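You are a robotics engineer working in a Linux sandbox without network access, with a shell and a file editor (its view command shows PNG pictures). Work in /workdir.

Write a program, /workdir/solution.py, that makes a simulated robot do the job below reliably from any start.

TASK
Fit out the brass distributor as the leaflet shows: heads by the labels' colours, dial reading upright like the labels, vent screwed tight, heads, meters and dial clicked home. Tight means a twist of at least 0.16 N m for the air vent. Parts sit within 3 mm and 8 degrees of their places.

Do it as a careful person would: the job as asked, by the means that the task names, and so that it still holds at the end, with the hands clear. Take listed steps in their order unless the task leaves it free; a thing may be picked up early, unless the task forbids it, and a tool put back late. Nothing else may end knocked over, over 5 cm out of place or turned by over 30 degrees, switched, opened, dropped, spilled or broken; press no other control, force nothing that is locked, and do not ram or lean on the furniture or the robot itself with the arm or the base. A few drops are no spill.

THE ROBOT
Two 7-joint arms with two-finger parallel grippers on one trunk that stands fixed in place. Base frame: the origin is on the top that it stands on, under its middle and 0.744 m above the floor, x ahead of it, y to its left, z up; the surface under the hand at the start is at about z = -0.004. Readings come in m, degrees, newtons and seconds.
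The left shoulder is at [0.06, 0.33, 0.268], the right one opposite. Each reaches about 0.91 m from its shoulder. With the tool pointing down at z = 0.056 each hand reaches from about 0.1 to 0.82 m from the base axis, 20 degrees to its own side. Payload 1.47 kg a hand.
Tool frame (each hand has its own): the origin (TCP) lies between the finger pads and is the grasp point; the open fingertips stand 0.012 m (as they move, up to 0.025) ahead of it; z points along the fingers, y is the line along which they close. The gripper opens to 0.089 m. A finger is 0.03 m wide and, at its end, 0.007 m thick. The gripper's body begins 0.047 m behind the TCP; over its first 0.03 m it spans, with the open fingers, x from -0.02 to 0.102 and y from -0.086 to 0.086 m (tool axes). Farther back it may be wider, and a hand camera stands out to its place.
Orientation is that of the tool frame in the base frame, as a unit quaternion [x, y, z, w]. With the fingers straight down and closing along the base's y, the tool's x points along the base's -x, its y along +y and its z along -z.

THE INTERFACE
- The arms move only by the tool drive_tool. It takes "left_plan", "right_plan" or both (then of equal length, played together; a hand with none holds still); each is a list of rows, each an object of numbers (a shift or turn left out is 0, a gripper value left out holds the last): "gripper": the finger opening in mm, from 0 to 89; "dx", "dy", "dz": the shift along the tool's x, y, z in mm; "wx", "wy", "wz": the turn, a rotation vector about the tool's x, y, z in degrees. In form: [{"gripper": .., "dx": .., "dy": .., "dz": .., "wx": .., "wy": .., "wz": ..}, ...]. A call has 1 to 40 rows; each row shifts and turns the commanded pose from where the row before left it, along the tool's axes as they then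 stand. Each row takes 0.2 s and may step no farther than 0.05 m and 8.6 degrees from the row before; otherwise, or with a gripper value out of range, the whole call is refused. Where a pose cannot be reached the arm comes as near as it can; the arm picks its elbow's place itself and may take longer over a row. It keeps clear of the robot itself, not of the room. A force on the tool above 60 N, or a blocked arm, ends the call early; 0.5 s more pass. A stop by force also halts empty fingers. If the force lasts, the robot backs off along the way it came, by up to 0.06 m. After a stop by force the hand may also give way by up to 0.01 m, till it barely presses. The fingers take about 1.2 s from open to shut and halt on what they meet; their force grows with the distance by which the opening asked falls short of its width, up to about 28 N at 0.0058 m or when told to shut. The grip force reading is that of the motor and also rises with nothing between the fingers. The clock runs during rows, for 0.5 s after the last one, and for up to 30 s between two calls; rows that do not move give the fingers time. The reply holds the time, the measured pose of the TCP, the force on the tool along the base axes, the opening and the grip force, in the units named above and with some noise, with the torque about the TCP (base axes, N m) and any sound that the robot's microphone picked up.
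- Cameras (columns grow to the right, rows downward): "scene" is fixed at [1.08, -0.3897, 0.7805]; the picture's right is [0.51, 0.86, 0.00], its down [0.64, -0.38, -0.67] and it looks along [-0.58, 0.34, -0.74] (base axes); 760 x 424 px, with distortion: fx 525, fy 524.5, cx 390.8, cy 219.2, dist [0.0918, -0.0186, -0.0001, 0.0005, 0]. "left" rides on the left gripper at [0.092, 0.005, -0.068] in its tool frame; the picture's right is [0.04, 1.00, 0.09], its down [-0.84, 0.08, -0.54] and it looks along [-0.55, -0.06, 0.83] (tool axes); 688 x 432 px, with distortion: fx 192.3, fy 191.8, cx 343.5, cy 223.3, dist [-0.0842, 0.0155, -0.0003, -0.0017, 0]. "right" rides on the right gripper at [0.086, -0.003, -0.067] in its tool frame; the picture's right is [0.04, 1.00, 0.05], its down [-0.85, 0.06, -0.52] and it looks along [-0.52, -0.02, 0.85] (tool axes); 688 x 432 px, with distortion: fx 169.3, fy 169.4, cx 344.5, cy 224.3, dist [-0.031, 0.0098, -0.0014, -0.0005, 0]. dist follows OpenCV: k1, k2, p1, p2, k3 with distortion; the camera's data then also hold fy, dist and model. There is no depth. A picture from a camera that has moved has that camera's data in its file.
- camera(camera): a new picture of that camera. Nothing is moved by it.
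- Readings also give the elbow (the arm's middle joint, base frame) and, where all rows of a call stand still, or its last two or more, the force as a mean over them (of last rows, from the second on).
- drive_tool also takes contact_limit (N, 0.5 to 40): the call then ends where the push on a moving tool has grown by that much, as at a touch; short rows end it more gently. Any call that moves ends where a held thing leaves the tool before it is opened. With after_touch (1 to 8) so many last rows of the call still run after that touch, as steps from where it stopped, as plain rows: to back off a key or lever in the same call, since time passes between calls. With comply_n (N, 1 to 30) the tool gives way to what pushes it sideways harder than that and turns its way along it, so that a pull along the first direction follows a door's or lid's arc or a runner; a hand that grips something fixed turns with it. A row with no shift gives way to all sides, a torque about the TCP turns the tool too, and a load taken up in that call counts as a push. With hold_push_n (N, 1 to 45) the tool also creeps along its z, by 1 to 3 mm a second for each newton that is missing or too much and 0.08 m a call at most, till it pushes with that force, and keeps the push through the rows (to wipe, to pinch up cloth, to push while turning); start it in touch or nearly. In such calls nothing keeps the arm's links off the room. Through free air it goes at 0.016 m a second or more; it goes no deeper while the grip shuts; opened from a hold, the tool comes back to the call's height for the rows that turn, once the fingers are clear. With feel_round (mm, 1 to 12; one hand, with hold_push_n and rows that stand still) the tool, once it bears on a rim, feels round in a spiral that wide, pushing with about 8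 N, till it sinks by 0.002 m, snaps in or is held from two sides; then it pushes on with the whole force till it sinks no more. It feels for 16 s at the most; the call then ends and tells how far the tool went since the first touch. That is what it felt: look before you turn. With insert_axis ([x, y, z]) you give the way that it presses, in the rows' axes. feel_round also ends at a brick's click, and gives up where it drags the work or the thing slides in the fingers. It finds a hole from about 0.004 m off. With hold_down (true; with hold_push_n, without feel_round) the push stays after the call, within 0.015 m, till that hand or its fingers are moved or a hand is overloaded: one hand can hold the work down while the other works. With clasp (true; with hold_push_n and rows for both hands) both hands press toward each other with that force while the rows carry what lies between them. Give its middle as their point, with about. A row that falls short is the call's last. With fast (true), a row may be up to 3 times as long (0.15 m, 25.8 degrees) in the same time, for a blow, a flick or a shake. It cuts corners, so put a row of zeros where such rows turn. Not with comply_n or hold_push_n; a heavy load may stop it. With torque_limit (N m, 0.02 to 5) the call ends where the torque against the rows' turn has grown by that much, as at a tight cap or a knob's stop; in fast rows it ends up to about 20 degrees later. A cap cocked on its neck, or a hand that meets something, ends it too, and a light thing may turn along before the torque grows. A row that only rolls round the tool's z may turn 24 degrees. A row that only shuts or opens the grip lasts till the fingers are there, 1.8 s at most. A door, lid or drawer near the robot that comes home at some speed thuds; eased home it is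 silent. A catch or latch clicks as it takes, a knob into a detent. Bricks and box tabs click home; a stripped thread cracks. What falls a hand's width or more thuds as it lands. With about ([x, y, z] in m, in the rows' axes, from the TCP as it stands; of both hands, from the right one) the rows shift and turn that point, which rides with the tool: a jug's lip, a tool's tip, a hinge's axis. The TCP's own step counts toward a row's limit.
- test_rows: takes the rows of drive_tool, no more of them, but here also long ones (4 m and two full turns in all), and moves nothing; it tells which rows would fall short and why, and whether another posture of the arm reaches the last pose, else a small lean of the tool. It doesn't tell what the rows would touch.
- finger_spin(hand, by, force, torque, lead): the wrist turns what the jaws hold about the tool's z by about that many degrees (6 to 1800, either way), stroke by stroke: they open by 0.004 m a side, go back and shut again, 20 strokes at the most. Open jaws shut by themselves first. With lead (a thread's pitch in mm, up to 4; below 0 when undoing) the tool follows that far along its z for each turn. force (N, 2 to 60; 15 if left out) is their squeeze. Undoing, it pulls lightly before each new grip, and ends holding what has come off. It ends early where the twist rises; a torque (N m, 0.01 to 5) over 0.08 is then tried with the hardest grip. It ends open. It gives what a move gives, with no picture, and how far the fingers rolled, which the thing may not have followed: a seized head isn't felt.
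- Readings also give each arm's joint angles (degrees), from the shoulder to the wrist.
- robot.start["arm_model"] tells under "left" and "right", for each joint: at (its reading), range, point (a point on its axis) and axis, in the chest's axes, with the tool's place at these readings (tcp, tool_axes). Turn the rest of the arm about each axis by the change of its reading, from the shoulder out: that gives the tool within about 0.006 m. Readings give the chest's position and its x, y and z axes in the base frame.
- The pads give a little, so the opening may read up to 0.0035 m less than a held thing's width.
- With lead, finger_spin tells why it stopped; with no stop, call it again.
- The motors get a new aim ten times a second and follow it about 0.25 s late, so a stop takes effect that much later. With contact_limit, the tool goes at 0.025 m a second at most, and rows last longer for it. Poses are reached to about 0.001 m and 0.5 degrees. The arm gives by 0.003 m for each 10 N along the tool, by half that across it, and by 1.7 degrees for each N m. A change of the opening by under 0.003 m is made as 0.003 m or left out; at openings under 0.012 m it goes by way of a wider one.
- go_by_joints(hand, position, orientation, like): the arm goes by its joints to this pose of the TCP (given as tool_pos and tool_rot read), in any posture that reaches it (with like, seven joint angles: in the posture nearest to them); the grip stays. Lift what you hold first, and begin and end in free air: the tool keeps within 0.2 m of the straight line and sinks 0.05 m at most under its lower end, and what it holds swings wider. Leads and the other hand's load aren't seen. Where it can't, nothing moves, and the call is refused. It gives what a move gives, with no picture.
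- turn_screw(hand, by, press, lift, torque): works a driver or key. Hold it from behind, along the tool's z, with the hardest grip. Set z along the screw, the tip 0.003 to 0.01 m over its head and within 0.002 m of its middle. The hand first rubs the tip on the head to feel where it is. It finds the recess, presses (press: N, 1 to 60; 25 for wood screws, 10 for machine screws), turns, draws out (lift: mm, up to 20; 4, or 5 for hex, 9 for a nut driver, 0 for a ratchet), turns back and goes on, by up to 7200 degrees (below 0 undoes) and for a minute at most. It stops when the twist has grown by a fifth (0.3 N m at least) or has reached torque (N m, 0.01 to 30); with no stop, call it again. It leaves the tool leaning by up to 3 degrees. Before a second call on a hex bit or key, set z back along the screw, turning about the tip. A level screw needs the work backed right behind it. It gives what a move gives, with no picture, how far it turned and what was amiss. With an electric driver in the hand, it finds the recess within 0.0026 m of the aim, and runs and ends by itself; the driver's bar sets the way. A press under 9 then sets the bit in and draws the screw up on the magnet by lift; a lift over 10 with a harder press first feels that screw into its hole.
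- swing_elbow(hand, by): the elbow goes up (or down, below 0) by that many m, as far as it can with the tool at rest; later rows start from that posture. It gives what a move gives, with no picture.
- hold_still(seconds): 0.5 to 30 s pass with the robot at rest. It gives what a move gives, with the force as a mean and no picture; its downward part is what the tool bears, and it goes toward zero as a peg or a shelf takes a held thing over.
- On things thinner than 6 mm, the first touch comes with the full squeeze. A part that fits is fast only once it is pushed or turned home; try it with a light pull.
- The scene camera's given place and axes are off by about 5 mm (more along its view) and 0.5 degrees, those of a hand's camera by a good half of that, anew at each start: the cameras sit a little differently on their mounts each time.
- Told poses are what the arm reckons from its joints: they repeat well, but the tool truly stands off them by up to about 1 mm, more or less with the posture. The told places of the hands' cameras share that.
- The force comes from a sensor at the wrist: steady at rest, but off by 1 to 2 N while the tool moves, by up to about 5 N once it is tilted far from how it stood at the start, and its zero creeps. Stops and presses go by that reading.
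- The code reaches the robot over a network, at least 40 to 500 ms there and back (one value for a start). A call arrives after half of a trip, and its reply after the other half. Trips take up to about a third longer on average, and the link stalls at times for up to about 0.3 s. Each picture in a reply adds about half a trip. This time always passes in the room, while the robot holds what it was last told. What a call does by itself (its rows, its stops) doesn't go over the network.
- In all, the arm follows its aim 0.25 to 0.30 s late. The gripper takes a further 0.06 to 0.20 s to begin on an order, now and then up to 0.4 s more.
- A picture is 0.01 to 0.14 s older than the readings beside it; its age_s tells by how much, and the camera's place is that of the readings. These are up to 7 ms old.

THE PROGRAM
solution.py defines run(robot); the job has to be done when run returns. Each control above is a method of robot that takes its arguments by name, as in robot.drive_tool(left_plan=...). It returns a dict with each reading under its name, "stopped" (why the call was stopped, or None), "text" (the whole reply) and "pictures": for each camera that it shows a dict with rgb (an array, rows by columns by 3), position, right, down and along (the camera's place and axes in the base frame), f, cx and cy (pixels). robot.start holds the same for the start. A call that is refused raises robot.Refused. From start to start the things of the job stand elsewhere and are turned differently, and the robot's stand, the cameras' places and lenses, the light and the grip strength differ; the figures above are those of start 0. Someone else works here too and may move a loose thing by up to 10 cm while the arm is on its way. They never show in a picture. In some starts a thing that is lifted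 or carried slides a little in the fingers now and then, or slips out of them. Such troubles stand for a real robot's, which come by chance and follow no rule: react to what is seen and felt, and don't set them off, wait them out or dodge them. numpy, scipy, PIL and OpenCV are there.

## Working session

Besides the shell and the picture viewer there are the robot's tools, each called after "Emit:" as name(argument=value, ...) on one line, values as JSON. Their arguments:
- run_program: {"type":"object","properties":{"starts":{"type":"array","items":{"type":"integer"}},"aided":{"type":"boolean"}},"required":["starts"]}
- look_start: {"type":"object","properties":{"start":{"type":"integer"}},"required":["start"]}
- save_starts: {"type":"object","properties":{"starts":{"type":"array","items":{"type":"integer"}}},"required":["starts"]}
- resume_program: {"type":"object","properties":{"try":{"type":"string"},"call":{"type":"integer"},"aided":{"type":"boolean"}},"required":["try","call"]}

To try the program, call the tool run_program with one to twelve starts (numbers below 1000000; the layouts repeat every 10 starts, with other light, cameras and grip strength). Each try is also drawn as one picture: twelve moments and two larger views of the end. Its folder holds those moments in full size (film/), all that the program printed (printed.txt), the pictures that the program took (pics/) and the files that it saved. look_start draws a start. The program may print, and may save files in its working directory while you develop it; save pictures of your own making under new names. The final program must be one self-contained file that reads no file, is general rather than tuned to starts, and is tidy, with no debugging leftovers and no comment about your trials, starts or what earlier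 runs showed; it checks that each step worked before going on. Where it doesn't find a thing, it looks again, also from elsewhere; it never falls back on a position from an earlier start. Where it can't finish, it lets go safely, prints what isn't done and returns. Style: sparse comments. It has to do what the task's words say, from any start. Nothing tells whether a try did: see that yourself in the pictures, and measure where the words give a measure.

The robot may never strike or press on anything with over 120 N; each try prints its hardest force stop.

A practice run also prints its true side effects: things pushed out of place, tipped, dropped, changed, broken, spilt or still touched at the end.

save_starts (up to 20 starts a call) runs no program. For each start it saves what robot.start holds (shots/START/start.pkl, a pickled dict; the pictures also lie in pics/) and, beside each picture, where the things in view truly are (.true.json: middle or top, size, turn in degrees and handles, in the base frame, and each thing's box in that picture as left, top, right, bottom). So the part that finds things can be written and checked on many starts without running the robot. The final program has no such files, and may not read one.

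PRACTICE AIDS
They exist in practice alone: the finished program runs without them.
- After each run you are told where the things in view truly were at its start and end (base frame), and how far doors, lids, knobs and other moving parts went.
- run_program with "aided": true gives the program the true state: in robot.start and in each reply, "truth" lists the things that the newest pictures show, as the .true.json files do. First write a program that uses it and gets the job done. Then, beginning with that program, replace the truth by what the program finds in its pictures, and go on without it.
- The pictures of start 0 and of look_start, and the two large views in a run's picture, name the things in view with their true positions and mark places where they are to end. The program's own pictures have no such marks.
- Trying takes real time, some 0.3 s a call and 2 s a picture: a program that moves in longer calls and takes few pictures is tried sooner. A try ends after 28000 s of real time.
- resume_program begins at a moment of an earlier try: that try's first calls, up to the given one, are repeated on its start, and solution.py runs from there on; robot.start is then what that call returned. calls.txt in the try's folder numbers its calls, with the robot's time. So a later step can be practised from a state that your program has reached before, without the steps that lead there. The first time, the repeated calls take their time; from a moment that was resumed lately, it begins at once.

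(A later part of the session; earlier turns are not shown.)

```bash
cd /workdir && cat src/h_*.py src/i_*.py
```

```text
# ---------------------------------------------------------------- the arms

def facing(yaw, pitch=0.0):
    """The tool pointing down, its camera side toward yaw and raised by pitch."""
    return turn(UP, yaw) @ np.diag([1.0, -1, -1]) @ turn(EY, pitch)


def leaning(reply):
    """With how many newtons an arm's links leant on something during a call."""
    return max(map(int, re.findall(r"leant on something, up to (\d+)", reply["text"])), default=0)


class Chain:
    """Kinematics of one arm, for many postures at once."""
    EASY = np.radians([0, 20, 0, 90, 0, 70, 0])
    STRAIN = np.array([0, 0, 1, 0, 0.25, 0, 0])
    SHOULDER_HOUSING = ((130, 35, 62), (75, 56, 63), (15, 80, 56))

    def __init__(self, model, chest, chest_axes):
        self.at = np.radians(model["at"])
        low, high = np.radians(model["range"]).T
        self.low = np.maximum(low + 0.06, np.radians([-130, -80, -100, 15, -150, -70, -166]))
        self.high = np.minimum(high - 0.06, np.radians([130, 105, 100, 178, 150, 145, 166]))
        self.points = np.vstack([model["point"], model["tcp"]]) @ chest_axes + chest
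        self.axes = unit(model["axis"]) @ chest_axes
        self.tool = rotation(rotvec((np.array(model["tool_axes"]) @ chest_axes).T))
        self.skews = np.array([np.cross(np.eye(3), axis) for axis in self.axes])
        self.shoulder = self.points[0]

    def forward(self, q):
        R, p = np.tile(np.eye(3), (len(q), 1, 1)), np.tile(self.shoulder, (len(q), 1))
        joints, axes = [], []
        for j, K in enumerate(self.skews):
            joints.append(p)
            axes.append(R @ self.axes[j])
            angle = (q[:, j] - self.at[j])[:, None, None]
            R = R @ (np.eye(3) + np.sin(angle) * K + (1 - np.cos(angle)) * (K @ K))
            p = p + R @ (self.points[j + 1] - self.points[j])
        return p, R @ self.tool, np.stack(joints, 1), np.stack(axes, 1)

    def follow(self, q, ps, Rs, steps=8, ease=0.0):
        """Postures near q for these poses, and which of them reach theirs within the limits."""
        for step in range(steps + 1):
            p, R, joints, axes = self.forward(q)
            error = np.hstack([ps - p, 0.15 * np.cross(R, Rs, axis=-2).sum(-1)])
            if step == steps:
                reached = (norm(error) < 5e-4) & (np.sum(R * Rs, (1, 2)) > 2)
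                return q, reached & (q[:, 6] > self.low[6]) & (q[:, 6] < self.high[6])
            Jt = np.concatenate([np.cross(axes, p[:, None] - joints), 0.3 * axes], 2)
            J = np.swapaxes(Jt, 1, 2)
            drift = ((self.EASY - q) * self.STRAIN * (ease if step < steps - 5 else 0))[..., None]
            dq = (drift + Jt @ np.linalg.solve(J @ Jt + 1e-4 * np.eye(6), error[..., None] - J @ drift))[..., 0]
            q = q + dq * np.minimum(1, 0.5 / (np.abs(dq).max(1, keepdims=True) + 1e-9))
            q[:, :6] = np.clip(q[:, :6], self.low[:6], self.high[:6])
            q[:, 6] = (q[:, 6] + np.pi) % (2 * np.pi) - np.pi

    def solve(self, ps, Rs):
        """Postures with the elbow up."""
        q = np.tile(self.EASY, (len(ps), 1))
        out = ps - 0.25 * Rs[..., 2] - self.shoulder
        q[:, 0] = np.arctan2(out[:, 1], out[:, 0]) * self.axes[0, 2]
        _, R, _, axes = self.forward(q)
        rest = np.swapaxes(R, 1, 2) @ Rs
        roll = np.arctan2(rest[:, 1, 0] - rest[:, 0, 1], rest[:, 0, 0] + rest[:, 1, 1])
        q[:, 6] = roll * np.sum(axes[:, 6] * R[..., 2], 1)
        return self.follow(q, ps, Rs, 18, ease=0.5)

    def awkwardness(self, q):
        near_limit = np.maximum(0.3 - np.minimum(q - self.low, self.high - q), 0) / 0.3
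        straight_wrist = np.maximum(0.35 - q[:, 5], 0).clip(0, 0.35) / 0.35
        return np.square(q) @ self.STRAIN + np.square(near_limit).sum(1) + 0.6 * straight_wrist

    def balls(self, q):
        """Middles and radii of balls that hold the arm's links. The last two are the shoulder's hub."""
        _, _, joints, axes = self.forward(q)
        shoulder, upper, elbow, wrist, flange = (joints[:, j] for j in (0, 2, 3, 5, 6))
        forearm = axes[:, 4] * np.sum(axes[:, 4] * (elbow - wrist), 1)[:, None]
        back = axes[:, 6] * np.sum(axes[:, 6] * (wrist - flange), 1)[:, None]
        middles = [(shoulder + upper) / 2, upper, elbow, *[wrist + forearm * t for t in (0.85, 0.68, 0.5, 0.34, 0.17, 0)],
                   flange + back, flange + 0.55 * back]
        radii = [70, 75, 95, 70, 60, 65, 80, 85, 85, 58, 55]
        for (along, aside, radius), side in itertools.product(self.SHOULDER_HOUSING, (-1, 1)):
            middles.append(shoulder + (unit(upper - shoulder) * along + axes[:, 1] * aside * side) * MM)
            radii.append(radius)
        return np.stack(middles, 1), np.array(radii) * MM


class Arm:
    REACH = 0.93
    PARKED = np.radians([20, -25, -57, 128, -20, 68, 30])

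    def __init__(self, robot, name, room, readings):
        self.robot, self.name, self.room, self.readings = robot, name, room, readings
        self.chain = Chain(robot.start["arm_model"][name], np.array(readings["chest position"]), np.array(readings["chest axes"]))
        self.side = np.sign(self.chain.shoulder[1])
        self.mount = np.zeros(6)
        self.held, self.wood, self.heard = None, 240 * WOOD, ""
        self.visited, self.shunned = [], []
        self.column = Body(tube((0, 0), -270, 68, 80, 0), self.chain.shoulder, np.eye(3))
        room.posts.append(self.column)

    def reading(self, what):
        return np.array(self.readings[f"{self.name}_{what}"], float)

    p = property(lambda self: self.reading("tool_pos"))
    R = property(lambda self: Rotation.from_quat(self.reading("tool_rot")).as_matrix())
    q = property(lambda self: np.radians(self.reading("joint angles")))
    gap = property(lambda self: float(np.clip(self.reading("finger_gap") / MM, 0, 89)))
    force = property(lambda self: self.reading("ft_force"))

    def call(self, control, **arguments):
        try:
            reply = getattr(self.robot, control)(**arguments)
        except self.robot.Refused as refusal:
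            raise Trouble(f"{control} was refused: {refusal}") from None
        self.readings.update(reply)
        self.heard += str(reply.get("heard") or "")
        if leaning(reply):
            self.room.leaflet_margin = min(self.room.leaflet_margin + 0.003, 0.022)
        return reply

    def drive(self, rows, **options):
        return self.call("drive_tool", **{f"{self.name}_plan": rows}, **options)

    def rest(self, rows=2, **options):
        return self.drive([{"dx": 0.0}] * rows, **options)

    def grip(self, gap):
        return self.drive([{"gripper": float(np.clip(gap, 0, 89))}, {"dx": 0.0}])

    def shift(self, by, R=None, step=0.02, rest=0, **options):
        """Shifts the tool along a straight line, turning it to R on the way."""
        frame = self.R
        spin = np.zeros(3) if R is None else rotvec(frame.T @ R)
        count = min(int(max(norm(by) / step, np.degrees(norm(spin)) / 6)) + 1, 40 - rest)
        rows = []
        for _ in range(count):
            values = (*(frame.T @ by / count / MM), *np.degrees(spin / count))
            rows.append(dict(zip(("dx", "dy", "dz", "wx", "wy", "wz"), map(float, values))))
            frame = frame @ rotation(spin / count)
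        return self.drive(rows + [{"dx": 0.0}] * rest, **options)

    def align(self, p, R):
        for _ in range(2):
            if norm(p - self.p) < 1.5 * MM and norm(rotvec(self.R.T @ R)) < 0.01:
                break
            if self.shift(p - self.p, R, step=0.012, rest=1)["stopped"]:
                raise Trouble("the hand met something")

    def look(self):
        view = View(self.name, self.robot.camera(camera=self.name)["pictures"][self.name], self.mount)
        for points, _ in gripper_pieces(round(self.gap))[:-2]:
            view.cover(points @ self.R.T + self.p, 3 if self.mount.any() else 9)
        view.wood = self.wood = self.room.wood_colour(view, self.wood)
        return view

    def link_room(self, q, far):
        """For each posture, the room around each of the arm's balls."""
        middles, radii = self.chain.balls(q)
        return np.minimum(self.room.distance(middles, self.column, far=far + radii.max()) - radii, far)

    def postures(self, ps, Rs):
        """A posture for each pose and its cost, which is infinite where the arm can't stand so."""
        q, reached = self.chain.solve(ps, Rs)
        spare, at_hub = (balls.min(1) for balls in np.hsplit(self.link_room(q, 0.04), [-2]))
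        costs = self.chain.awkwardness(q) + 25 * (0.04 - spare) + 3 * ramp(at_hub, 0.006, -0.02)
        for p, R in self.shunned:
            costs += 1.2 * (norm(ps - p) < 0.06) * (np.sum(Rs * R, (1, 2)) > 2.85)
        return q, np.where(reached & (spare > 0), costs, np.inf)

    def effort(self, q, start=None):
        return norm((q - (self.q if start is None else start)) * (2, 2, 1, 1, 1, 1, 0.6))

    def shortfall(self, route):
        """By how much a route of postures leaves less room than is wished; infinite where the hand would touch."""
        q = np.vstack([np.linspace(a, b, int(self.effort(a, b) / 0.06) + 3) for a, b in zip(route, route[1:])])
        ps, Rs, _, _ = self.chain.forward(q)
        spare = self.room.gripper_room(ps, Rs, self.gap)
        if self.held:
            spare = np.minimum(spare, self.room.part_room(self.held, ps + Rs @ self.held.p, Rs @ self.held.axis))
        wished = np.minimum(*[spare[k] - 0.002 + 0.02 * self.effort(q, q[k]) for k in (0, -1)])
        if (spare < wished.clip(max=0.004)).any():
            return np.inf
        links = self.link_room(q, 0.016)[:, :-2]
        return (wished.clip(max=0.016) - spare).max(initial=0) + (links[[0, -1]].min(0) - 0.003 - links).max(initial=0)

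    def routes(self, goal):
        ends = np.array([self.q, goal])
        ps, Rs, _, _ = self.chain.forward(ends)
        yield list(ends)
        for lift in (0.02, 0.04, 0.06, 0.08, 0.1, 0.13, 0.2, 0.3):
            tops = np.column_stack([ps[:, :2], np.maximum(ps[:, 2], ps[:, 2].min() + lift)])
            a, b = self.chain.follow(ends, tops, Rs)[0]
            a[6], b[6] = ends[:, 6]
            yield from ([ends[0], *between, goal] for between in ([a], [b], [a, b]))
            middle = np.where(np.isin(range(7), (0, 6)), ends.mean(0), np.radians([0, 10, 0, 105, 0, 90, 0]))
            if lift > 0.1:
                yield [ends[0], a, middle, b, goal]

    def travel(self, goal):
        """Goes to a posture by a route that keeps clear of everything known."""
        self.visited.append(self.chain.forward(goal[None])[:2])
        least, best = 0.03, None
        for route in self.routes(goal):
            shortfall = self.shortfall(route)
            if shortfall < least - MM:
                least, best = shortfall, route
            if least < MM:
                break
        if best is None:
            if self.p[2] < self.room.table + 0.2:
                self.shift(UP * 0.03, step=0.004, contact_limit=5.0)
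            raise Trouble("the arm finds no free way")
        for a, b in zip(best, best[1:]):
            self.hop(a, b)
        if leaning(self.rest(1)) > 8:
            raise Trouble("the arm touches something")

    def hop(self, a, b, splits=2):
        ps, Rs, _, _ = self.chain.forward(np.linspace(a, b, 7))
        bends = ps[:, 2].min() < ps[[0, -1], 2].min() - 0.02 or norm(ps[3] - (ps[0] + ps[-1]) / 2) > 0.1
        if not (bends and splits):
            try:
                reply = self.call("go_by_joints", hand=self.name, position=ps[-1].tolist(), like=np.degrees(b).tolist(),
                                  orientation=Rotation.from_matrix(Rs[-1]).as_quat().tolist())
            except Trouble:
                if not splits:
                    raise
            else:
                if reply["stopped"] or norm(self.p - ps[-1]) > 0.015:
                    raise Trouble(f"the arm stopped short: {reply['stopped']}")
                return
        self.hop(a, (a + b) / 2, splits - 1)
        self.hop((a + b) / 2, b, splits - 1)

    def reach(self, q, p, R):
        self.travel(self.chain.follow(q[None], p[None], R[None])[0][0])

    def park(self):
        if norm(self.p - self.chain.forward(self.PARKED[None])[0][0]) > 0.02:
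            self.travel(self.PARKED)

    def viewpoints(self, target, distance, earlier=(), without=(), variety=0):
        """Postures from which the camera sees the target points anew, the best first."""
        middle = target.mean(0)
        aims = [(facing(yaw, pitch), unit((-0.3, aside, 1)) * distance * farther) for yaw in range(0, 360, 30)
                for pitch in (-20, 0, 20, 35) for aside in (-0.45, 0, 0.45) for farther in (1, 1.3)]
        Rs = np.array([R for R, _ in aims])
        rays = np.array([R @ ray for R, ray in aims])
        ps = middle - rays - Rs @ (0.089, 0, -0.068)
        q, cost = self.postures(ps, Rs)
        cost += 0.3 * self.effort(q) + 3 * norm(rays) / distance
        cost[(self.room.gripper_room(ps, Rs, self.gap) < 0.015) | (ps[:, 2] < self.room.table + 0.115)] = np.inf
        probes = target[:, None] - unit(rays)[:, None, None] * np.linspace(0.012, 0.12, 10)[:, None]
        cost += 4 * (self.room.distance(probes, *without, far=0) < 0).any(2).mean(1)
        for view in earlier:
            apart = norm(unit(rays) - unit(middle - view.eye)) / 0.65
            turned = norm(Rs[..., 1] - view.axes[:, 0]) / 1.5
            cost += 2.5 * np.maximum(1 - apart, 0) + variety * np.maximum(1 - turned, 0)
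        return [q[i] for i in np.argsort(cost) if np.isfinite(cost[i])]

    def look_from(self, postures):
        for q in postures[:6]:
            try:
                self.travel(q)
                return self.look()
            except Trouble:
                continue
        raise Trouble("the camera can't be brought there")
# ---------------------------------------------------------------- choosing holds and places

Hold = collections.namedtuple("Hold", "cost p R q opening width")
Place = collections.namedtuple("Place", "cost p R q")
Move = collections.namedtuple("Move", "cost hold place")
HOVER = 0.04


def pad_inset(points, width):
    return np.minimum(15 - np.abs(points[..., 0]), finger_reach(width) - points[..., 2])


def at_rest(part, axis, tilt):
    """For a held part that is set down at this tilt: the way up in the tool frame, and the height of its foot in mm."""
    cosine, sine = np.cos(np.radians(tilt)), np.sin(np.radians(tilt))
    return axis * cosine + unit(axis * axis[2] - UP) * sine, (part.shape.r * sine - part.shape.z * cosine).max() * part.size


def tip_heights(part, feet, axis, width, tilt):
    """How many mm the fingertips stay above the ground when the part, held so, is set down at this tilt."""
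    up, height = at_rest(part, axis, tilt)
    return (finger_reach(width) * UP - feet) @ up - np.abs(up) @ (15.5, width / 2 + 7, 0) + height


def pad_places(part, stretch, lean, tilt, bare, centred):
    """Where the part's foot may lie in the tool frame with this stretch between the pads, and on how much they bear.

    With the part set down at this tilt, the fingertips stay bare mm above its lowest point.
    """
    heights = np.linspace(0, part.shape.length, 60)
    heights, radii = heights * part.size, part.shape.radius_at(heights) * part.size
    held, radius = np.linspace(*stretch, 24) * part.size, part.shape.radius_at(np.mean(stretch)) * part.size
    tip, axis = finger_reach(2 * radius), turn(EY, -lean) @ -UP
    feet = grid((0,) if centred else np.arange(-20, 21, 2), (0,), tip - np.arange(-8, 26, 0.7)) - axis * held.mean()
    bearing = ramp(pad_inset(feet[:, None] + axis * held[:, None], 2 * radius), 0, 4).mean(1) * np.ptp(held)
    wider = radii > radius + 0.3
    bulge = np.sqrt(radii[wider, None] ** 2 - radius ** 2) * np.cross(EY, axis)
    in_the_way = np.vstack([axis * heights[wider, None] + share * bulge for share in np.linspace(-1, 1, 7)])
    fits = (bearing > 4.5) & (pad_inset(feet[:, None] + in_the_way, 2 * radius) < -2).all(1)
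    fits &= tip_heights(part, feet, axis, 2 * radius, tilt) > bare
    fits &= feet[:, 2] + (heights * axis[2] - radii * abs(axis[0])).min() > -36
    return feet[fits], bearing[fits]


def crosswise(part, leans, tilt, bare, centred=False):
    """Families of holds that close across the part: width, and for each orientation the foot's places and their costs."""
    axis = part.axis
    if abs(axis[2]) > 0.94:
        closings = [unit(np.cross(axis, turn(UP, yaw) @ EX)) for yaw in range(0, 360, 15 if centred else 30)]
    else:
        closings = [turn(axis, roll + flip) @ unit(np.cross(UP, axis)) for flip in (0, 180) for roll in (0, -12, 12, -24, 24)]
    for rank, stretch in enumerate(part.kind.grips):
        places = [(lean, *pad_places(part, stretch, lean, tilt, bare, centred)) for lean in leans]
        yield (2 * part.shape.radius_at(np.mean(stretch)) * part.size,
               [(np.column_stack([np.cross(axis, y), y, -axis]) @ turn(EY, lean), feet, 16 / bearing.clip(0, 22) + 0.2 * rank)
                for lean, feet, bearing in places for y in closings])


def lengthwise(part, slants):
    """Families of holds that take a lying part by its ends or at a slant to them; it may turn as the fingers close."""
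    across = unit(np.cross(UP, part.axis))
    along = part.axis if abs(part.axis[2]) < 0.35 else np.cross(across, UP)
    for slant in slants if abs(part.axis[2]) < 0.9 else ():
        level = np.column_stack([across, along, np.cross(across, along)]) @ turn(UP, slant)
        cosine = part.axis @ level[:, 1]
        ends = (np.outer((-1, 1), part.shape.r) * np.sqrt(abs(1 - cosine ** 2)) + part.shape.z * cosine) * part.size
        width, foot = np.ptp(ends), (part.p - part.middle) / MM
        foot -= level[:, 1] * (foot @ level[:, 1] + ends.min() + width / 2)
        middles = grid(np.arange(-12, 13, 2), (0,), finger_reach(width) - np.arange(2, 15))
        middles = middles[pad_inset(middles, width) >= 3]
        options = []
        for flip, pitch in itertools.product((0, 180), (-30, -15, -6, 0, 6, 15, 30, 45)):
            R = level @ turn(UP, flip) @ turn(EY, pitch)
            clear = middles[tip_heights(part, middles + foot @ R, part.axis @ R, width, part.kind.rests[1]) > 1.3]
            options.append((R, clear + foot @ R, 1.5 + 8 / pad_inset(clear, width)))
        yield width, options


def holds(arm, part, families):
    """For each family and orientation the best hold that the arm reaches and the room allows, the best first."""
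    room, found = arm.room, []
    for width, options in families:
        options = [(R, feet, costs) for R, feet, costs in options if len(feet) and angle_between(R[:, 2], -UP) < 66]
        if not options:
            continue
        Rs = np.array([R for R, _, _ in options])
        rough = np.array([part.p - R @ feet.mean(0) * MM for R, feet, _ in options])
        q, strain = arm.postures(rough + UP * HOVER, Rs)
        strain = np.maximum(strain, arm.postures(rough, Rs)[1]) + 0.1 * arm.effort(q) + 2.5 * np.abs(Rs[:, 2, 1])
        corners = grid((-15.5, 15.5), (-width / 2 - 7, width / 2 + 7), (finger_reach(width),)) * MM
        poses = []
        for k in np.flatnonzero(np.isfinite(strain)):
            R, feet, costs = options[k]
            ps = part.p - feet @ R.T * MM
            lowest = ps[:, None] + corners @ R.T
            above = (lowest[..., 2] - room.ground(lowest)).min(1) / MM
            costs = np.where(above > 0.6, costs + strain[k] + 12 * norm(ps - part.middle) + ramp(above, 1.8, 0.6), np.inf)
            poses += [(costs[i], ps[i], k) for i in peaks(-costs, ps, 3.5 * MM, 16)]
        if not poses:
            continue
        costs, ps, ks = (np.array(column) for column in zip(*poses))
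        best, free = {}, room.gripper_room(ps, Rs[ks], width, part, far=0.002) > 0.3 * MM
        for opening, penalty in ((width + 5, 1.0), (width + 8, 0.4), (width + 14, 0)):
            costs, ps, ks = costs[free], ps[free], ks[free]
            free = room.gripper_room(ps, Rs[ks], opening, part, far=0.002) > 0.8 * MM
            beside = room.gripper_room(ps + 0.003 * UP, Rs[ks], opening, part, far=0.0045)
            for i in np.flatnonzero(free & (beside > 0)):
                cost, k = costs[i] + penalty + 400 * (0.0045 - beside[i]), ks[i]
                if k not in best or cost < best[k].cost:
                    best[k] = Hold(cost, ps[i], Rs[k], q[k], opening, width)
        found += best.values()
    lifts = UP * np.arange(0.008, HOVER + 0.02, 0.008)[:, None]
    return (hold for hold in sorted(found, key=lambda hold: hold.cost)
            if room.gripper_room(hold.p + lifts, hold.R, hold.opening, part, far=0.002).min() > 0)


def pose_costs(arm, ps, Rs, opening, part):
    """The posture above each tool pose, and how awkward and cramped the pose is."""
    q, strain = arm.postures(ps + UP * HOVER, Rs)
    costs = np.maximum(strain, arm.postures(ps, Rs)[1])
    costs[arm.room.gripper_room(ps, Rs, opening, part, far=0.002) < 0] = np.inf
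    return q, costs + 150 * (0.01 - arm.room.gripper_room(ps + 0.008 * UP, Rs, opening, part, far=0.01))


def release_gap(part, hold):
    return min(max(2 * part.shape.radius * part.size, hold.width) + 9, 89)


def best_place(arm, part, hold, ps, Rs, extra=0):
    q, costs = pose_costs(arm, ps, Rs, release_gap(part, hold), part)
    costs += extra + 0.25 * norm(Rs[..., 1] - hold.R[:, 1])
    k = costs.argmin()
    return Place(costs[k], ps[k], Rs[k], q[k])


def free_spots(room, part, count=8):
    """Clear places on the board, and a cost for each."""
    spots = room.board.world(grid(np.arange(-335, 336, 10), np.arange(-90, 91, 10)))
    clear = np.minimum(norm(spots[:, None] - room.board.world([(*at, 0) for at, *_ in HOLDERS])).min(1) - 0.008, 0.06)
    for body, height in itertools.product(room.solids(room.board, part), (0.005, 0.02)):
        clear = np.minimum(clear, body.distance(spots + UP * height))
    costs = 60 * (0.06 - clear) + 4 * norm(spots - part.p) + 20 * (clear < part.shape.radius * MM + 0.016)
    if part.upright:
        costs += 6 * norm(spots - room.distributor.p) + 5 * (norm(spots - part.p) < 0.04)
    for spot in room.spots_tried:
        costs += 4 * (norm(spots - spot) < 0.06)
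    chosen = peaks(-costs, spots, 0.04, count)
    return spots[chosen], costs[chosen]


def standing_up_costs(arm, part, middles, axes, tilt):
    """For each pose of the lying part, how hard it would be to come at it from its top end."""
    grips = middles + axes * (np.mean(part.kind.grips[0]) - part.shape.middle[2]) * MM
    costs = []
    for flip, pitch in ((0, 57 - tilt), (180, tilt - 45)):
        Rs = np.array([facing(heading(axis) + flip, pitch) for axis in axes])
        costs.append(pose_costs(arm, grips + 0.004 * UP - 0.025 * Rs[..., 2], Rs, 2 * part.shape.radius + 12, part)[1])
    return np.min(costs, 0)


def resting_place(arm, part, hold, tilt, spots, costs):
    """At which of these spots to set the part down at this tilt, once it is held so."""
    axis, middle = part.axis @ hold.R, (part.middle - hold.p) @ hold.R
    up, height = at_rest(part, axis, tilt)
    height = height * MM + norm(part.middle - part.p) * axis @ up
    points, margins = gripper_cloud(round(hold.width))
    if ((points - middle) @ up + height < margins + MM).any():
        return Place(np.inf, None, None, None)
    yaws = range(0, 360, 20)
    Rs = np.tile([facing(yaw) @ swing(up, -UP) for yaw in yaws], (len(spots), 1, 1))
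    middles, costs = np.repeat(spots, len(yaws), 0) + UP * height, np.repeat(costs, len(yaws))
    if 0 < tilt < 180:
        costs[arm.room.part_room(part, middles - Rs @ axis * norm(part.middle - part.p) + UP * MM, Rs @ axis) < 0] = np.inf
        costs += standing_up_costs(arm, part, middles, Rs @ axis, tilt).clip(0, 8)
    return best_place(arm, part, hold, middles - Rs @ middle, Rs, costs)


def seating_place(arm, part, hold, seat):
    """Where the tool ends when it has brought the part home, once it is held so."""
    distributor = arm.room.distributor
    spins = (0,) if part.kind is DIAL else range(0, 360, 15)
    Rs = np.array([distributor.R @ turn(UP, spin) @ part.R.T @ hold.R for spin in spins])
    return best_place(arm, part, hold, distributor.world(seat - UP * part.kind.depth) - Rs @ ((part.p - hold.p) @ hold.R), Rs)


def best_move(candidates, place_for):
    """The hold and the place that are best together; its cost is infinite where there is none."""
    best = Move(np.inf, None, None)
    for hold in candidates:
        if hold.cost + 0.5 > best.cost:
            break
        place = place_for(hold)
        if hold.cost + place.cost < best.cost:
            best = Move(hold.cost + place.cost, hold, place)
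    return best


def move_to_seat(arm, part, seat):
    bare = part.kind.depth * part.size + 3 if part.shape.radius < 14 else 12
    return best_move(holds(arm, part, crosswise(part, (0,), 0, bare, True)), lambda hold: seating_place(arm, part, hold, seat))


def move_to_rest(arm, part, tilt):
    leans = {sign * (tilt + pitch) for sign in (-1, 1) for pitch in range(-60, 61, 10) if 0 <= tilt + pitch <= 180}
    families = [*crosswise(part, sorted(leans), tilt, 1.6 if tilt else 3.6), *lengthwise(part, (0,) if tilt else ())]
    spots, costs = free_spots(arm.room, part)
    place_for = functools.partial(resting_place, arm, part, tilt=tilt, spots=spots, costs=costs)
    move = best_move(holds(arm, part, families), place_for)
    if tilt and not move.hold:
        move = best_move(holds(arm, part, lengthwise(part, range(-75, 76, 15))), place_for)
        move = move._replace(cost=move.cost + 5)
    return move
```

```bash
cd /workdir && cat src/j_*.py
```

```text
# ---------------------------------------------------------------- handling the parts

class Hand(Arm):
    GIVE = np.array([0.15, 0.15, 0.4]) * MM
    TWIST = 0.24

    def __init__(self, *arguments):
        super().__init__(*arguments)
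        self.hold, self.zero = None, np.zeros(3)

    push = property(lambda self: self.force - self.zero)
    carried = property(lambda self: self.held.at(self.p + self.R @ self.held.p, self.R @ self.held.R))
    holding = property(lambda self: self.gap > 3)
    clicked = property(lambda self: "snap" in self.heard or "click" in self.heard)

    def tare(self):
        self.zero, self.heard = self.force, ""

    def touch(self, by, step, limit=3.0):
        """Shifts the tool, at most by so much, till something is felt, and tells whether it was."""
        return bool(self.shift(by, step=step, contact_limit=limit)["stopped"])

    def land(self, p, beyond):
        """Goes down to a touch that is expected with the tool at p, slowly at the end."""
        self.tare()
        return self.touch(p + UP * 0.005 - self.p, 0.004) or self.touch(p - UP * beyond - self.p, 0.0012)

    def bear(self, force):
        """One step toward pushing straight down with this force."""
        step = (self.push - UP * force) * self.GIVE
        self.shift(step.clip(-0.004, 0.004), rest=2)

    def ease(self):
        for _ in range(8):
            if self.push[2] < 3.5 and norm(self.push[:2]) < 4:
                break
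            self.bear(1.5)

    def press(self, lowest, most):
        """Pushes down ever harder, not below this height, and tells whether it came to a click or to this force."""
        for _ in range(24):
            if self.clicked or self.push[2] >= most or self.p[2] < lowest:
                break
            self.bear(min(self.push[2] + 9, most + 5))
        firm = self.push[2] >= most
        self.ease()
        return self.clicked or firm

    def rise(self, by=HOVER):
        stopped = self.shift(UP * by, step=0.012)["stopped"]
        if stopped:
            raise Trouble(f"the hand stopped on its way up: {stopped}")

    def open_wide(self, *poses):
        """Opens the fingers as far as there is room here and at these poses, to give the camera a free view."""
        ps, Rs = (np.array(column) for column in zip((self.p, self.R), *poses))
        gap = next((gap for gap in (80, 65, 50) if self.room.gripper_room(ps, Rs, gap).min() > 0.005), None)
        if gap and abs(gap - self.gap) > 3:
            self.grip(gap)
        return gap

    def feel(self, point, beyond):
        """Sets the shut fingers down on this point, and returns by how much it lies higher than thought."""
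        Rs = np.array([facing(yaw) for yaw in range(0, 360, 15)])
        p = point + UP * finger_reach(0) * MM
        q, costs = pose_costs(self, np.tile(p + UP * 0.003, (len(Rs), 1)), Rs, 0, None)
        if not np.isfinite(costs.min()):
            raise Trouble("the fingertips can't be brought there")
        self.grip(0)
        self.travel(q[(costs + 0.2 * self.effort(q)).argmin()])
        if not self.land(p, beyond) or self.p[2] > p[2] + beyond:
            self.rise()
            raise Trouble("what was seen is not felt there")
        return self.p[2] - p[2]

    def drag(self, part):
        """Draws a part that the fingers can't get round toward a clear place, with the fingertips on top of it."""
        ways = np.array([turn(UP, yaw) @ self.room.distributor.R[:, 0] for yaw in range(0, 360, 15)]) * 0.028
        blocked = self.room.part_room(part, part.p + ways / 2 + UP * 0.003, part.axis[None]) < -MM
        costs = norm(part.middle + ways - free_spots(self.room, part, 1)[0]) + blocked
        self.feel(part.top, 0.008)
        self.bear(5)
        self.touch(ways[costs.argmin()], 0.003, 10.0)
        self.rise()

    def approach(self, part, hold):
        """Goes above the hold, looks again, and returns where the tool has to go."""
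        if not self.open_wide((hold.p + UP * HOVER, hold.R)):
            self.grip(hold.opening)
        self.reach(hold.q, hold.p + UP * HOVER, hold.R)
        view, others, before = self.look(), self.room.solids(part), copy.copy(part)
        if self.room.seen(part.middle[None], view, part)[0]:
            twin = copy.copy(part)
            twin.fit([view], others, leeway(1.5, 0.1, 0.1, 3))
            if twin.score < 0.45 * part.score or norm(twin.middle - part.middle) > 0.004:
                raise Trouble(f"the {part.kind.name} is no longer where it was")
            part.fit([*part.views[:3], view], others, leeway(1, 0.1, 0, 0))
        return hold.p + part.middle - before.middle

    def close_on(self, part, hold):
        p = self.approach(part, hold)
        self.grip(hold.opening)
        self.align(p + UP * HOVER, hold.R)
        self.land(p, 0)
        if self.p[2] < p[2] + 0.003:
            self.grip(0)
            if abs(self.gap + 0.7 - hold.width) < 2.8 or self.holding and abs(part.axis @ hold.R[:, 1]) > 0.1:
                self.room.parts.remove(part)
                self.hold, self.held = hold._replace(width=self.gap), part.at(np.zeros(3), hold.R.T @ part.R)
                self.held.p = (part.middle - self.p) @ self.R * (1, 0, 1) - self.held.middle
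                return
            self.grip(max(hold.opening, self.gap + 4))
        self.rise()
        raise Trouble(f"the fingers did not get hold of the {part.kind.name}")

    def lift(self):
        self.rise(HOVER + 0.01)
        self.check_grip()

    def check_grip(self):
        if abs(self.gap - self.hold.width) > 3:
            raise Trouble(f"the {self.held.kind.name} has slipped")

    def let_go(self):
        self.ease()
        part = self.carried
        self.grip(release_gap(part, self.hold))
        self.held, part.handled = None, True
        self.room.parts.append(part)
        self.rise(0.06)
        return part

    def set_down(self, place):
        self.reach(place.q, place.p + UP * HOVER, place.R)
        if not self.land(place.p, 0.04) or not self.holding:
            raise Trouble(f"the {self.held.kind.name} is not felt to come down")
        return self.let_go()

    def put_by(self):
        """Frees the hand after a step that went wrong."""
        self.rest(4)
        if not self.holding:
            part, self.held = self.carried, None
            part.p[2], part.R, part.handled = self.room.ground(part.p[None])[0], np.eye(3), True
            self.room.parts.append(part)
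            self.rise()
            return
        self.rise(0.03)
        part, hold = self.carried, self.hold._replace(p=self.p, R=self.R)
        places = [resting_place(self, part, hold, tilt, *free_spots(self.room, part)) for tilt in part.kind.rests[:2]]
        place = next((place for place in places if np.isfinite(place.cost)), self.hold)
        with contextlib.suppress(Trouble):
            self.reach(place.q, place.p + UP * HOVER, place.R)
        self.land(np.append(self.p[:2], place.p[2]), 0.04)
        self.let_go()

    def squared(self):
        """The orientation of the tool in which the held part stands as it is to on the distributor."""
        axes = self.room.distributor.R
        return axes @ self.held.R.T if self.held.kind is DIAL else swing(self.carried.axis, axes[:, 2]) @ self.R

    def bring(self, place, seat):
        """Carries the held part to its seat and lowers it till it touches."""
        kind = self.held.kind
        self.reach(place.q, place.p + UP * (kind.depth + (36 if kind in HEADS.values() else 24)) * MM, place.R)
        view, part = self.look(), self.carried
        self.check_grip()
        self.room.track_distributor([view], part)
        if kind is DIAL:
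            read_dial(part, [view], ())
            self.held.R = self.R.T @ part.R
        R = self.squared()
        rim = self.room.distributor.world(seat) - R @ self.held.p
        self.align(rim + UP * (self.p - rim)[2], R)
        self.land(rim, (kind.depth + 6) * MM)

    def caught(self):
        """Whether the held part is stopped on two opposite sides, as it is in a hole or on a stud."""
        start, ends = self.p, []
        for side in (1, -1):
            if not self.touch(start + side * 0.0035 * self.R[:, 1] - self.p, 0.0006, 2.5):
                self.shift(start - self.p, step=0.002)
                return False
            ends.append(self.p)
        self.shift((ends[0] - ends[1]) / 2)
        return True

    def home_height(self, seat):
        """The height of the tool with the held part home in this seat."""
        return (self.room.distributor.world(seat - UP * self.held.kind.depth) - self.R @ self.held.p)[2]

    def engage(self, seat):
        """Works the held part into or over its seat, feeling for it if need be."""
        kind, home = self.held.kind, self.home_height(seat)

        def deep():
            self.check_grip()
            return self.clicked or self.p[2] < home + 0.45 * kind.depth * MM

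        for attempt in range(4):
            if attempt:
                self.rest(3, hold_push_n=6.0, feel_round=3.0 + attempt)
                self.ease()
            if deep():
                return
            self.touch(UP * (home - 0.004 - self.p[2]), 0.0012, 6.0)
            if deep() or self.caught():
                return
        raise Trouble(f"the {kind.name} does not go into its seat")

    def screw_tight(self):
        for _ in range(3):
            reply = self.call("finger_spin", hand=self.name, by=1000, force=20, torque=self.TWIST, lead=1.5)
            if reply["stopped"]:
                return "torque" in reply["stopped"]
        return False

    def secure(self, seat):
        """Screws or pushes the held part in, and tells whether it is fast.

        An insert only has to lie in its seat; the dial would turn in the grip, and is left for the fingertips.
        """
        kind = self.held.kind
        if kind is VENT:
            return self.screw_tight()
        self.press(self.home_height(seat) - 0.003, 5 if kind in (INSERT, DIAL) else 35)
        return self.clicked or kind is INSERT

    def press_on(self, part):
        """Pushes a part home with shut fingers, and tells whether it is fast."""
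        self.feel(part.top, 0.008)
        fast = self.press(self.p[2] - 0.015, 50)
        self.rise()
        return fast

    def loosen(self):
        """Eases the held part off the distributor, where it may sit fast."""
        if self.held.kind is VENT:
            self.call("finger_spin", hand=self.name, by=-1800, force=28, lead=-1.5)
            self.grip(0)
        start = self.p
        self.shift(UP * 0.016, step=0.002, rest=2)
        if self.push[2] < -8:
            self.shift(start - self.p, step=0.002, rest=2)
            self.let_go()
            raise Trouble("the part does not come off its seat")
```

```bash
cd /workdir && cat src/k_*.py; grep -il "leant" runs/019*/* 2>/dev/null; ls runs/019_start108; python3 -m pyflakes --version
```

```text
# ---------------------------------------------------------------- finding things

class Scout:
    """Keeps what is known of the room up to date, with the cameras of both hands."""

    def __init__(self, robot):
        self.robot, self.room = robot, Room()
        readings = dict(robot.start)
        self.hands = [Hand(robot, name, self.room, readings) for name in HANDS]
        self.rounds = 0

    def park(self, but=None):
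        for hand in sorted(self.hands, key=lambda hand: -hand.side * hand.p[1]):
            if hand is not but:
                hand.park()

    def glance(self):
        """A picture by each camera from where it is."""
        mounts = {"scene": np.zeros(6), **{hand.name: hand.mount for hand in self.hands}}
        views = [View(name, self.robot.camera(camera=name)["pictures"][name], mount) for name, mount in mounts.items()]
        for view, hand in itertools.product(views, self.hands):
            for points, _ in gripper_pieces(round(hand.gap))[:-2]:
                view.cover(points @ hand.R.T + hand.p)
        return views

    def tour(self, hand, targets, distance, variety, without=(), earlier=()):
        self.park(but=hand)
        hand.open_wide()
        views = list(earlier)
        for target in targets:
            views.append(hand.look_from(hand.viewpoints(target + AROUND, distance, views, without, variety)))
        return views

    def look_everywhere(self):
        """Wide pictures of the board and close ones of the distributor, from other places each time."""
        board, wide, close = self.room.board, [], []
        aside = turn(UP, 137 * self.rounds) @ EX * 50 * min(self.rounds, 2)
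        self.rounds += 1
        for hand in self.hands[::-1]:
            half = hand.side * np.sign(board.R[1, 0])
            wide += self.tour(hand, board.world(aside + [(290 * half, -60, 10), (340 * half, 50, 10), (250 * half, 0, 10)]), 0.27, 1.5)
            close += self.tour(hand, self.room.distributor.world(aside / 2 + [(0, 0, 50)] * 3), 0.21, 4)
        return wide, close

    def survey(self, earlier):
        """Finds everything, and returns the labels' colours. The wide pictures are added to the earlier ones."""
        room = self.room
        for hand in self.hands:
            hand.mount[:] = 0
        views = self.glance() + earlier[-6:]
        for view in views:
            view.settle(np.zeros(3))
        room.distributor = find_distributor(views, 1.02, 0.004)
        room.board = find_board(views, room.distributor)
        room.leaflet = find_leaflet(views, room.table)
        room.parts = []
        self.park()
        wide, close = self.look_everywhere()
        earlier += wide
        if calibrate(room.distributor, room.board, close, wide) < 0.55:
            raise Trouble("the distributor is not made out clearly")
        hand = self.hands[self.rounds % 2 - 1]
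        self.park(but=hand)
        error = hand.feel(room.distributor.world((64, BACK, BAR_TOP)), 0.005)
        hand.rise(0.06)
        for body in (room.distributor, room.board):
            body.p[2] += error
        adjust([room.distributor, room.board], [leeway(5, 0.01, 0.3, 2), leeway(5, 2, 0, 2)], close + wide,
               [(2.5, 0.4), (1.5, 0.4), (1, 0.4)])
        room.track_leaflet(wide + close)
        self.find_parts(wide + close)
        return self.read_labels(close)

    def read_labels(self, views):
        """The colour of each column's label."""
        distributor = self.room.distributor
        for hand in self.hands * 2:
            shares = label_shares(self.room, views)
            orders = sorted(itertools.permutations(range(3)), key=lambda order: -shares[range(3), order].sum())
            if shares[range(3), orders[0]].sum() > shares[range(3), orders[1]].sum() + 0.15:
                return [COLOURS[k] for k in orders[0]]
            views = views + self.tour(hand, distributor.world([(x, -70, PLATE_TOP + 2) for x in COLUMNS]), 0.17, 1.5)
        raise Trouble("the labels can't be read")

    def find_parts(self, views):
        """Searches these pictures for the parts that are missing."""
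        room, farther = self.room, 50 * min(self.rounds - 1, 3)
        spots = room.board.world(grid(*(np.arange(-half, half, 3) for half in BOARD_HALF + 150 + farther)))
        away = np.minimum(*[norm(spots - hand.chain.shoulder) for hand in self.hands])
        spots = spots[(away < Arm.REACH) & (away > 0.31) & (spots[:, 0] > 0.1)]
        self.follow_others(views)
        for kind in KINDS:
            count = kind.count - sum(part.kind is kind for part in room.parts)
            if count > 0:
                room.parts += [part for part in search(kind, room, views, spots, room.parts, count)[:count] if part.score > LIKELY]

    def find_near(self, part, views):
        """The part as these pictures show it at or near its last place, or None."""
        room = self.room
        twin, others = copy.copy(part), [other for other in room.parts if other is not part]
        twin.settle_in(room, views, others)
        for reach in (0.015, 0.14):
            spots = part.middle + grid(*[np.arange(-reach, reach, 0.003)] * 2)
            twin = max([twin, *search(part.kind, room, views, spots, others, 1)], key=lambda found: found.score)
            if twin.score > max(SURE, 0.65 * part.score):
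                break
        again = copy.copy(twin)
        again.settle_in(room, views, others)
        twin = max(twin, again, key=lambda found: found.score)
        twin.handled = part.handled
        return twin if twin.score > LIKELY else None

    def follow_others(self, views, part=None):
        """Follows those loose parts that the pictures show to have been pushed aside."""
        room = self.room
        for other in room.loose():
            near = [view for view in best_views(room, views, other.middle, 4, other) if norm(view.eye - other.p) < 0.36]
            if other is not part and len(near) > 1:
                score = other.rate(near, room.solids(other))
                moved = self.find_near(other, views) if score < 0.4 * other.score else None
                if moved and moved.score > max(SURE, 2 * score):
                    room.parts[room.parts.index(other)] = moved

    def inspect(self, hand, part):
        """Takes a close look at a part, brings it and its neighbours up to date, and returns it as it is now."""
        room = self.room
        views = self.tour(hand, [part.middle] * 2, 0.17, 0, [part])
        if room.distributor.distance(part.p) < 0.04:
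            room.track_distributor(views)
        room.track_board(views)
        self.follow_others(views, part)
        now = self.find_near(part, views)
        if not now or now.score < 1.1 * SURE:
            views = self.tour(hand, [(now or part).middle] * 2, 0.17, 1.5, [part], views)
            self.follow_others(views, part)
            now = self.find_near(part, views)
        room.parts.remove(part)
        for other in room.parts:
            other.views = []
        if now:
            room.parts.append(now)
        if not now or norm(now.middle - part.middle) > 0.03:
            raise Trouble(f"the {part.kind.name} is no longer where it was")
        if now.kind is DIAL and now.upright and not read_dial(now, views, room.solids(now)):
            raise Trouble("the dial's face can't be read")
        return now

    def find_distributor_again(self):
        room, views = self.room, self.glance()
        before = room.distributor
        found = find_distributor(views, before.size, before.p[2])
        found.p[2] = before.p[2]
        room.move_distributor(max(before, found, key=lambda body: edge_agreement(body, views, body.p[None], body.R[None], 3)[0]))
        hand = min(self.hands, key=lambda hand: norm(hand.p - found.p))
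        room.track_distributor(self.tour(hand, room.distributor.world([(0, 0, 50)] * 3), 0.21, 4))

    def on_seat(self, part, seat, views):
        """Moves the part to where the pictures show it on this seat, and tells whether they do."""
        room, depth = self.room, part.kind.depth
        room.track_distributor(views)
        fits = [part.at(room.distributor.world(seat - UP * sunk), room.distributor.R) for sunk in np.arange(depth, 0, -3)]
        for twin in fits:
            twin.fit(views, room.solids(part), leeway(0.4, 1.5, 0.4, 0))
        best = max(fits, key=lambda twin: twin.score + 0.04 * (twin is fits[0]))
        if best.score < 0.2 or part.kind is DIAL and not read_dial(best, views, ()):
            return False
        part.p, part.R = best.p, best.R
        return True


def label_shares(room, views):
    """For each column and colour, the share of the label that shows it."""
    found, seen = np.zeros((3, 3)), np.full((3, 1), 20)
    for view, (column, x) in itertools.product(views, enumerate(COLUMNS)):
        points = room.distributor.world(grid(x + np.linspace(-19, 19, 9), np.linspace(-71, -57, 5), (PLATE_TOP + 0.5,)))
        points = points[room.seen(points, view)]
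        seen[column] += len(points)
        found[column] += [view.tally(view.paints(), PAINTS.index(colour), points[None])[0][0] for colour in COLOURS]
    return found / seen


# ---------------------------------------------------------------- the job

class Step:
    """One seat to fill. fast: the part in it has clicked or come tight."""

    def __init__(self, kind, seat):
        self.kind, self.seat, self.fast, self.fittings = kind, np.array(seat), False, 0


class Job(Scout):
    TRIES = 29

    def plan(self, part, step, hands):
        """The next move that brings the part toward its seat: its cost, the hand, the move, and the tilt that it ends at."""
        options = [(np.inf, min(hands, key=lambda hand: abs(norm(hand.chain.shoulder - part.p) - 0.5)), None, 0)]
        detour = 3 * len(self.room.spots_tried)
        stages = [(0, None), (6 + detour, 0)] if part.upright else [(6, 0)]
        stages.append((10 + detour, part.kind.rests[1]))
        if part.axis[2] < -0.9:
            stages.append((16 + detour, 180))
        for (later, tilt), hand in itertools.product(stages, hands):
            if later + 1.5 < min(option[0] for option in options):
                move = move_to_seat(hand, part, step.seat) if tilt is None else move_to_rest(hand, part, tilt)
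                options.append((later + move.cost, hand, move, tilt))
        return min(options, key=lambda option: option[0])

    def choose(self, step):
        """The part to go on with, and the hand for it."""
        room = self.room
        if room.distributor_lost:
            self.find_distributor_again()
        if sum(part.kind is step.kind for part in room.parts) < step.kind.count:
            wide, close = self.look_everywhere()
            room.track_distributor(close)
            room.track_board(wide)
            self.find_parts(wide + close)
        parts = room.loose(step.kind)
        if not parts:
            room.doubted = []
            raise Trouble("none is to be seen")
        parts = [part for part in parts if part.handled or room.sunk(part, step.seat) is not None] or parts
        plans = [self.plan(part, step, self.hands) for part in parts]
        k = np.argmin([plan[0] for plan in plans])
        return parts[k], plans[k][1]

    def askew(self, part):
        return angle_between(part.R[:, 0], self.room.distributor.R[:, 0]) if part.kind is DIAL else 0

    def confirm(self, part, step, views):
        """Counts the part as fitted if it was made fast and the pictures show it in its place."""
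        if step.fast and self.on_seat(part, step.seat, views):
            home = self.room.distributor.world(step.seat - UP * part.kind.depth)
            if norm(part.p - home) < 0.0027 and self.askew(part) < 5:
                part.p, part.fitted = home, True
        return part.fitted

    def fasten(self, hand, step):
        """Makes the part fast that the hand holds on the seat, and tells whether it is seen to be home."""
        hand.engage(step.seat)
        step.fittings += 1
        step.fast = hand.secure(step.seat)
        part = hand.let_go()
        hand.open_wide()
        if not step.fast and part.kind is not VENT and self.on_seat(part, step.seat, [hand.look()]):
            if self.askew(part) < min(2 + step.fittings, 4):
                step.fast = hand.press_on(part)
                hand.open_wide()
        return step.fast and self.confirm(part, step, [hand.look()])

    def advance(self, step, part, hand):
        """Makes one move toward filling the seat, and tells whether it is filled."""
        part = self.inspect(hand, part)
        on_seat = self.room.sunk(part, step.seat) is not None
        if on_seat and self.confirm(part, step, part.views):
            return True
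        cost, hand, move, tilt = self.plan(part, step, [hand])
        if not np.isfinite(cost):
            if not on_seat and not np.isfinite(self.plan(part, step, self.hands)[0]):
                hand.drag(part)
            raise Trouble("the fingers can't get round it")
        hand.close_on(part, move.hold)
        if on_seat and tilt is None and step.fittings % 3 and not (step.fast and self.askew(part) > 4):
            hand.align(hand.p, hand.squared())
            return self.fasten(hand, step)
        if part.upright and self.room.distributor.distance(part.p) < 0.005:
            hand.loosen()
        step.fast = False
        hand.lift()
        if tilt is None:
            hand.bring(move.place, step.seat)
            return self.fasten(hand, step)
        laid = hand.set_down(move.place)
        if tilt or part.upright:
            self.room.spots_tried.append(laid.middle)
        return False

    def free_hands(self):
        for hand in self.hands:
            if hand.held:
                hand.put_by()

    def persist(self, name, tries, action):
        """Repeats an action till it gives a result. After a setback the hands prefer other poses."""
        for _ in range(tries):
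            for hand in self.hands:
                hand.visited = []
            try:
                self.free_hands()
                result = action()
                if result:
                    return result
            except (Trouble, ValueError) as trouble:
                print(f"{name}: {trouble}")
                for hand in self.hands:
                    hand.shunned += hand.visited
        return None

    def fit_out(self, step):
        room, tries = self.room, itertools.count(1)

        def action():
            if next(tries) % 10 == 0:
                room.parts, room.doubted = [part for part in room.parts if part.fitted or part.kind is not step.kind], []
            part, hand = self.choose(step)
            try:
                return self.advance(step, part, hand)
            except Trouble:
                if part.score < 1.1 * SURE and not hand.held:
                    room.doubted.append(part.middle)
                raise

        room.spots_tried, room.doubted = [], []
        for hand in self.hands:
            hand.shunned = []
        return self.persist(step.kind.name, self.TRIES, action)

    def work(self):
        """Takes the leaflet's steps in their order, and returns what is left undone."""
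        colours = self.persist("survey", 4, functools.partial(self.survey, []))
        if not colours:
            return [kind.name for kind in KINDS]
        steps = [Step(VENT, VENT_SEAT), *[Step(METER, seat) for seat in METER_SEATS], *[Step(INSERT, seat) for seat in VALVE_SEATS],
                 *[Step(HEADS[colour], seat) for colour, seat in zip(colours, VALVE_SEATS)], Step(DIAL, DIAL_SEAT)]
        return [step.kind.name for step in itertools.dropwhile(self.fit_out, steps)]

    def withdraw(self):
        self.park()
        return True


def run(robot):
    job = Job(robot)
    undone = job.work()
    if not job.persist("withdrawing", 4, job.withdraw):
        undone.append("hands clear")
    print("Not done: " + ", ".join(undone) if undone else "The distributor is fitted out.")
runs/019_start108/solution.py
runs/019_start109/solution.py
runs/019_start112/log.txt
runs/019_start112/solution.py
runs/019_start114/solution.py
runs/019_start118/solution.py
runs/019_start119/solution.py
runs/019_start122/solution.py
runs/019_start124/solution.py
calls.txt
film
film.png
log.txt
meta.pkl
pics
printed.txt
snap.pkl
solution.py
python3.13: No module named pyflakes
```

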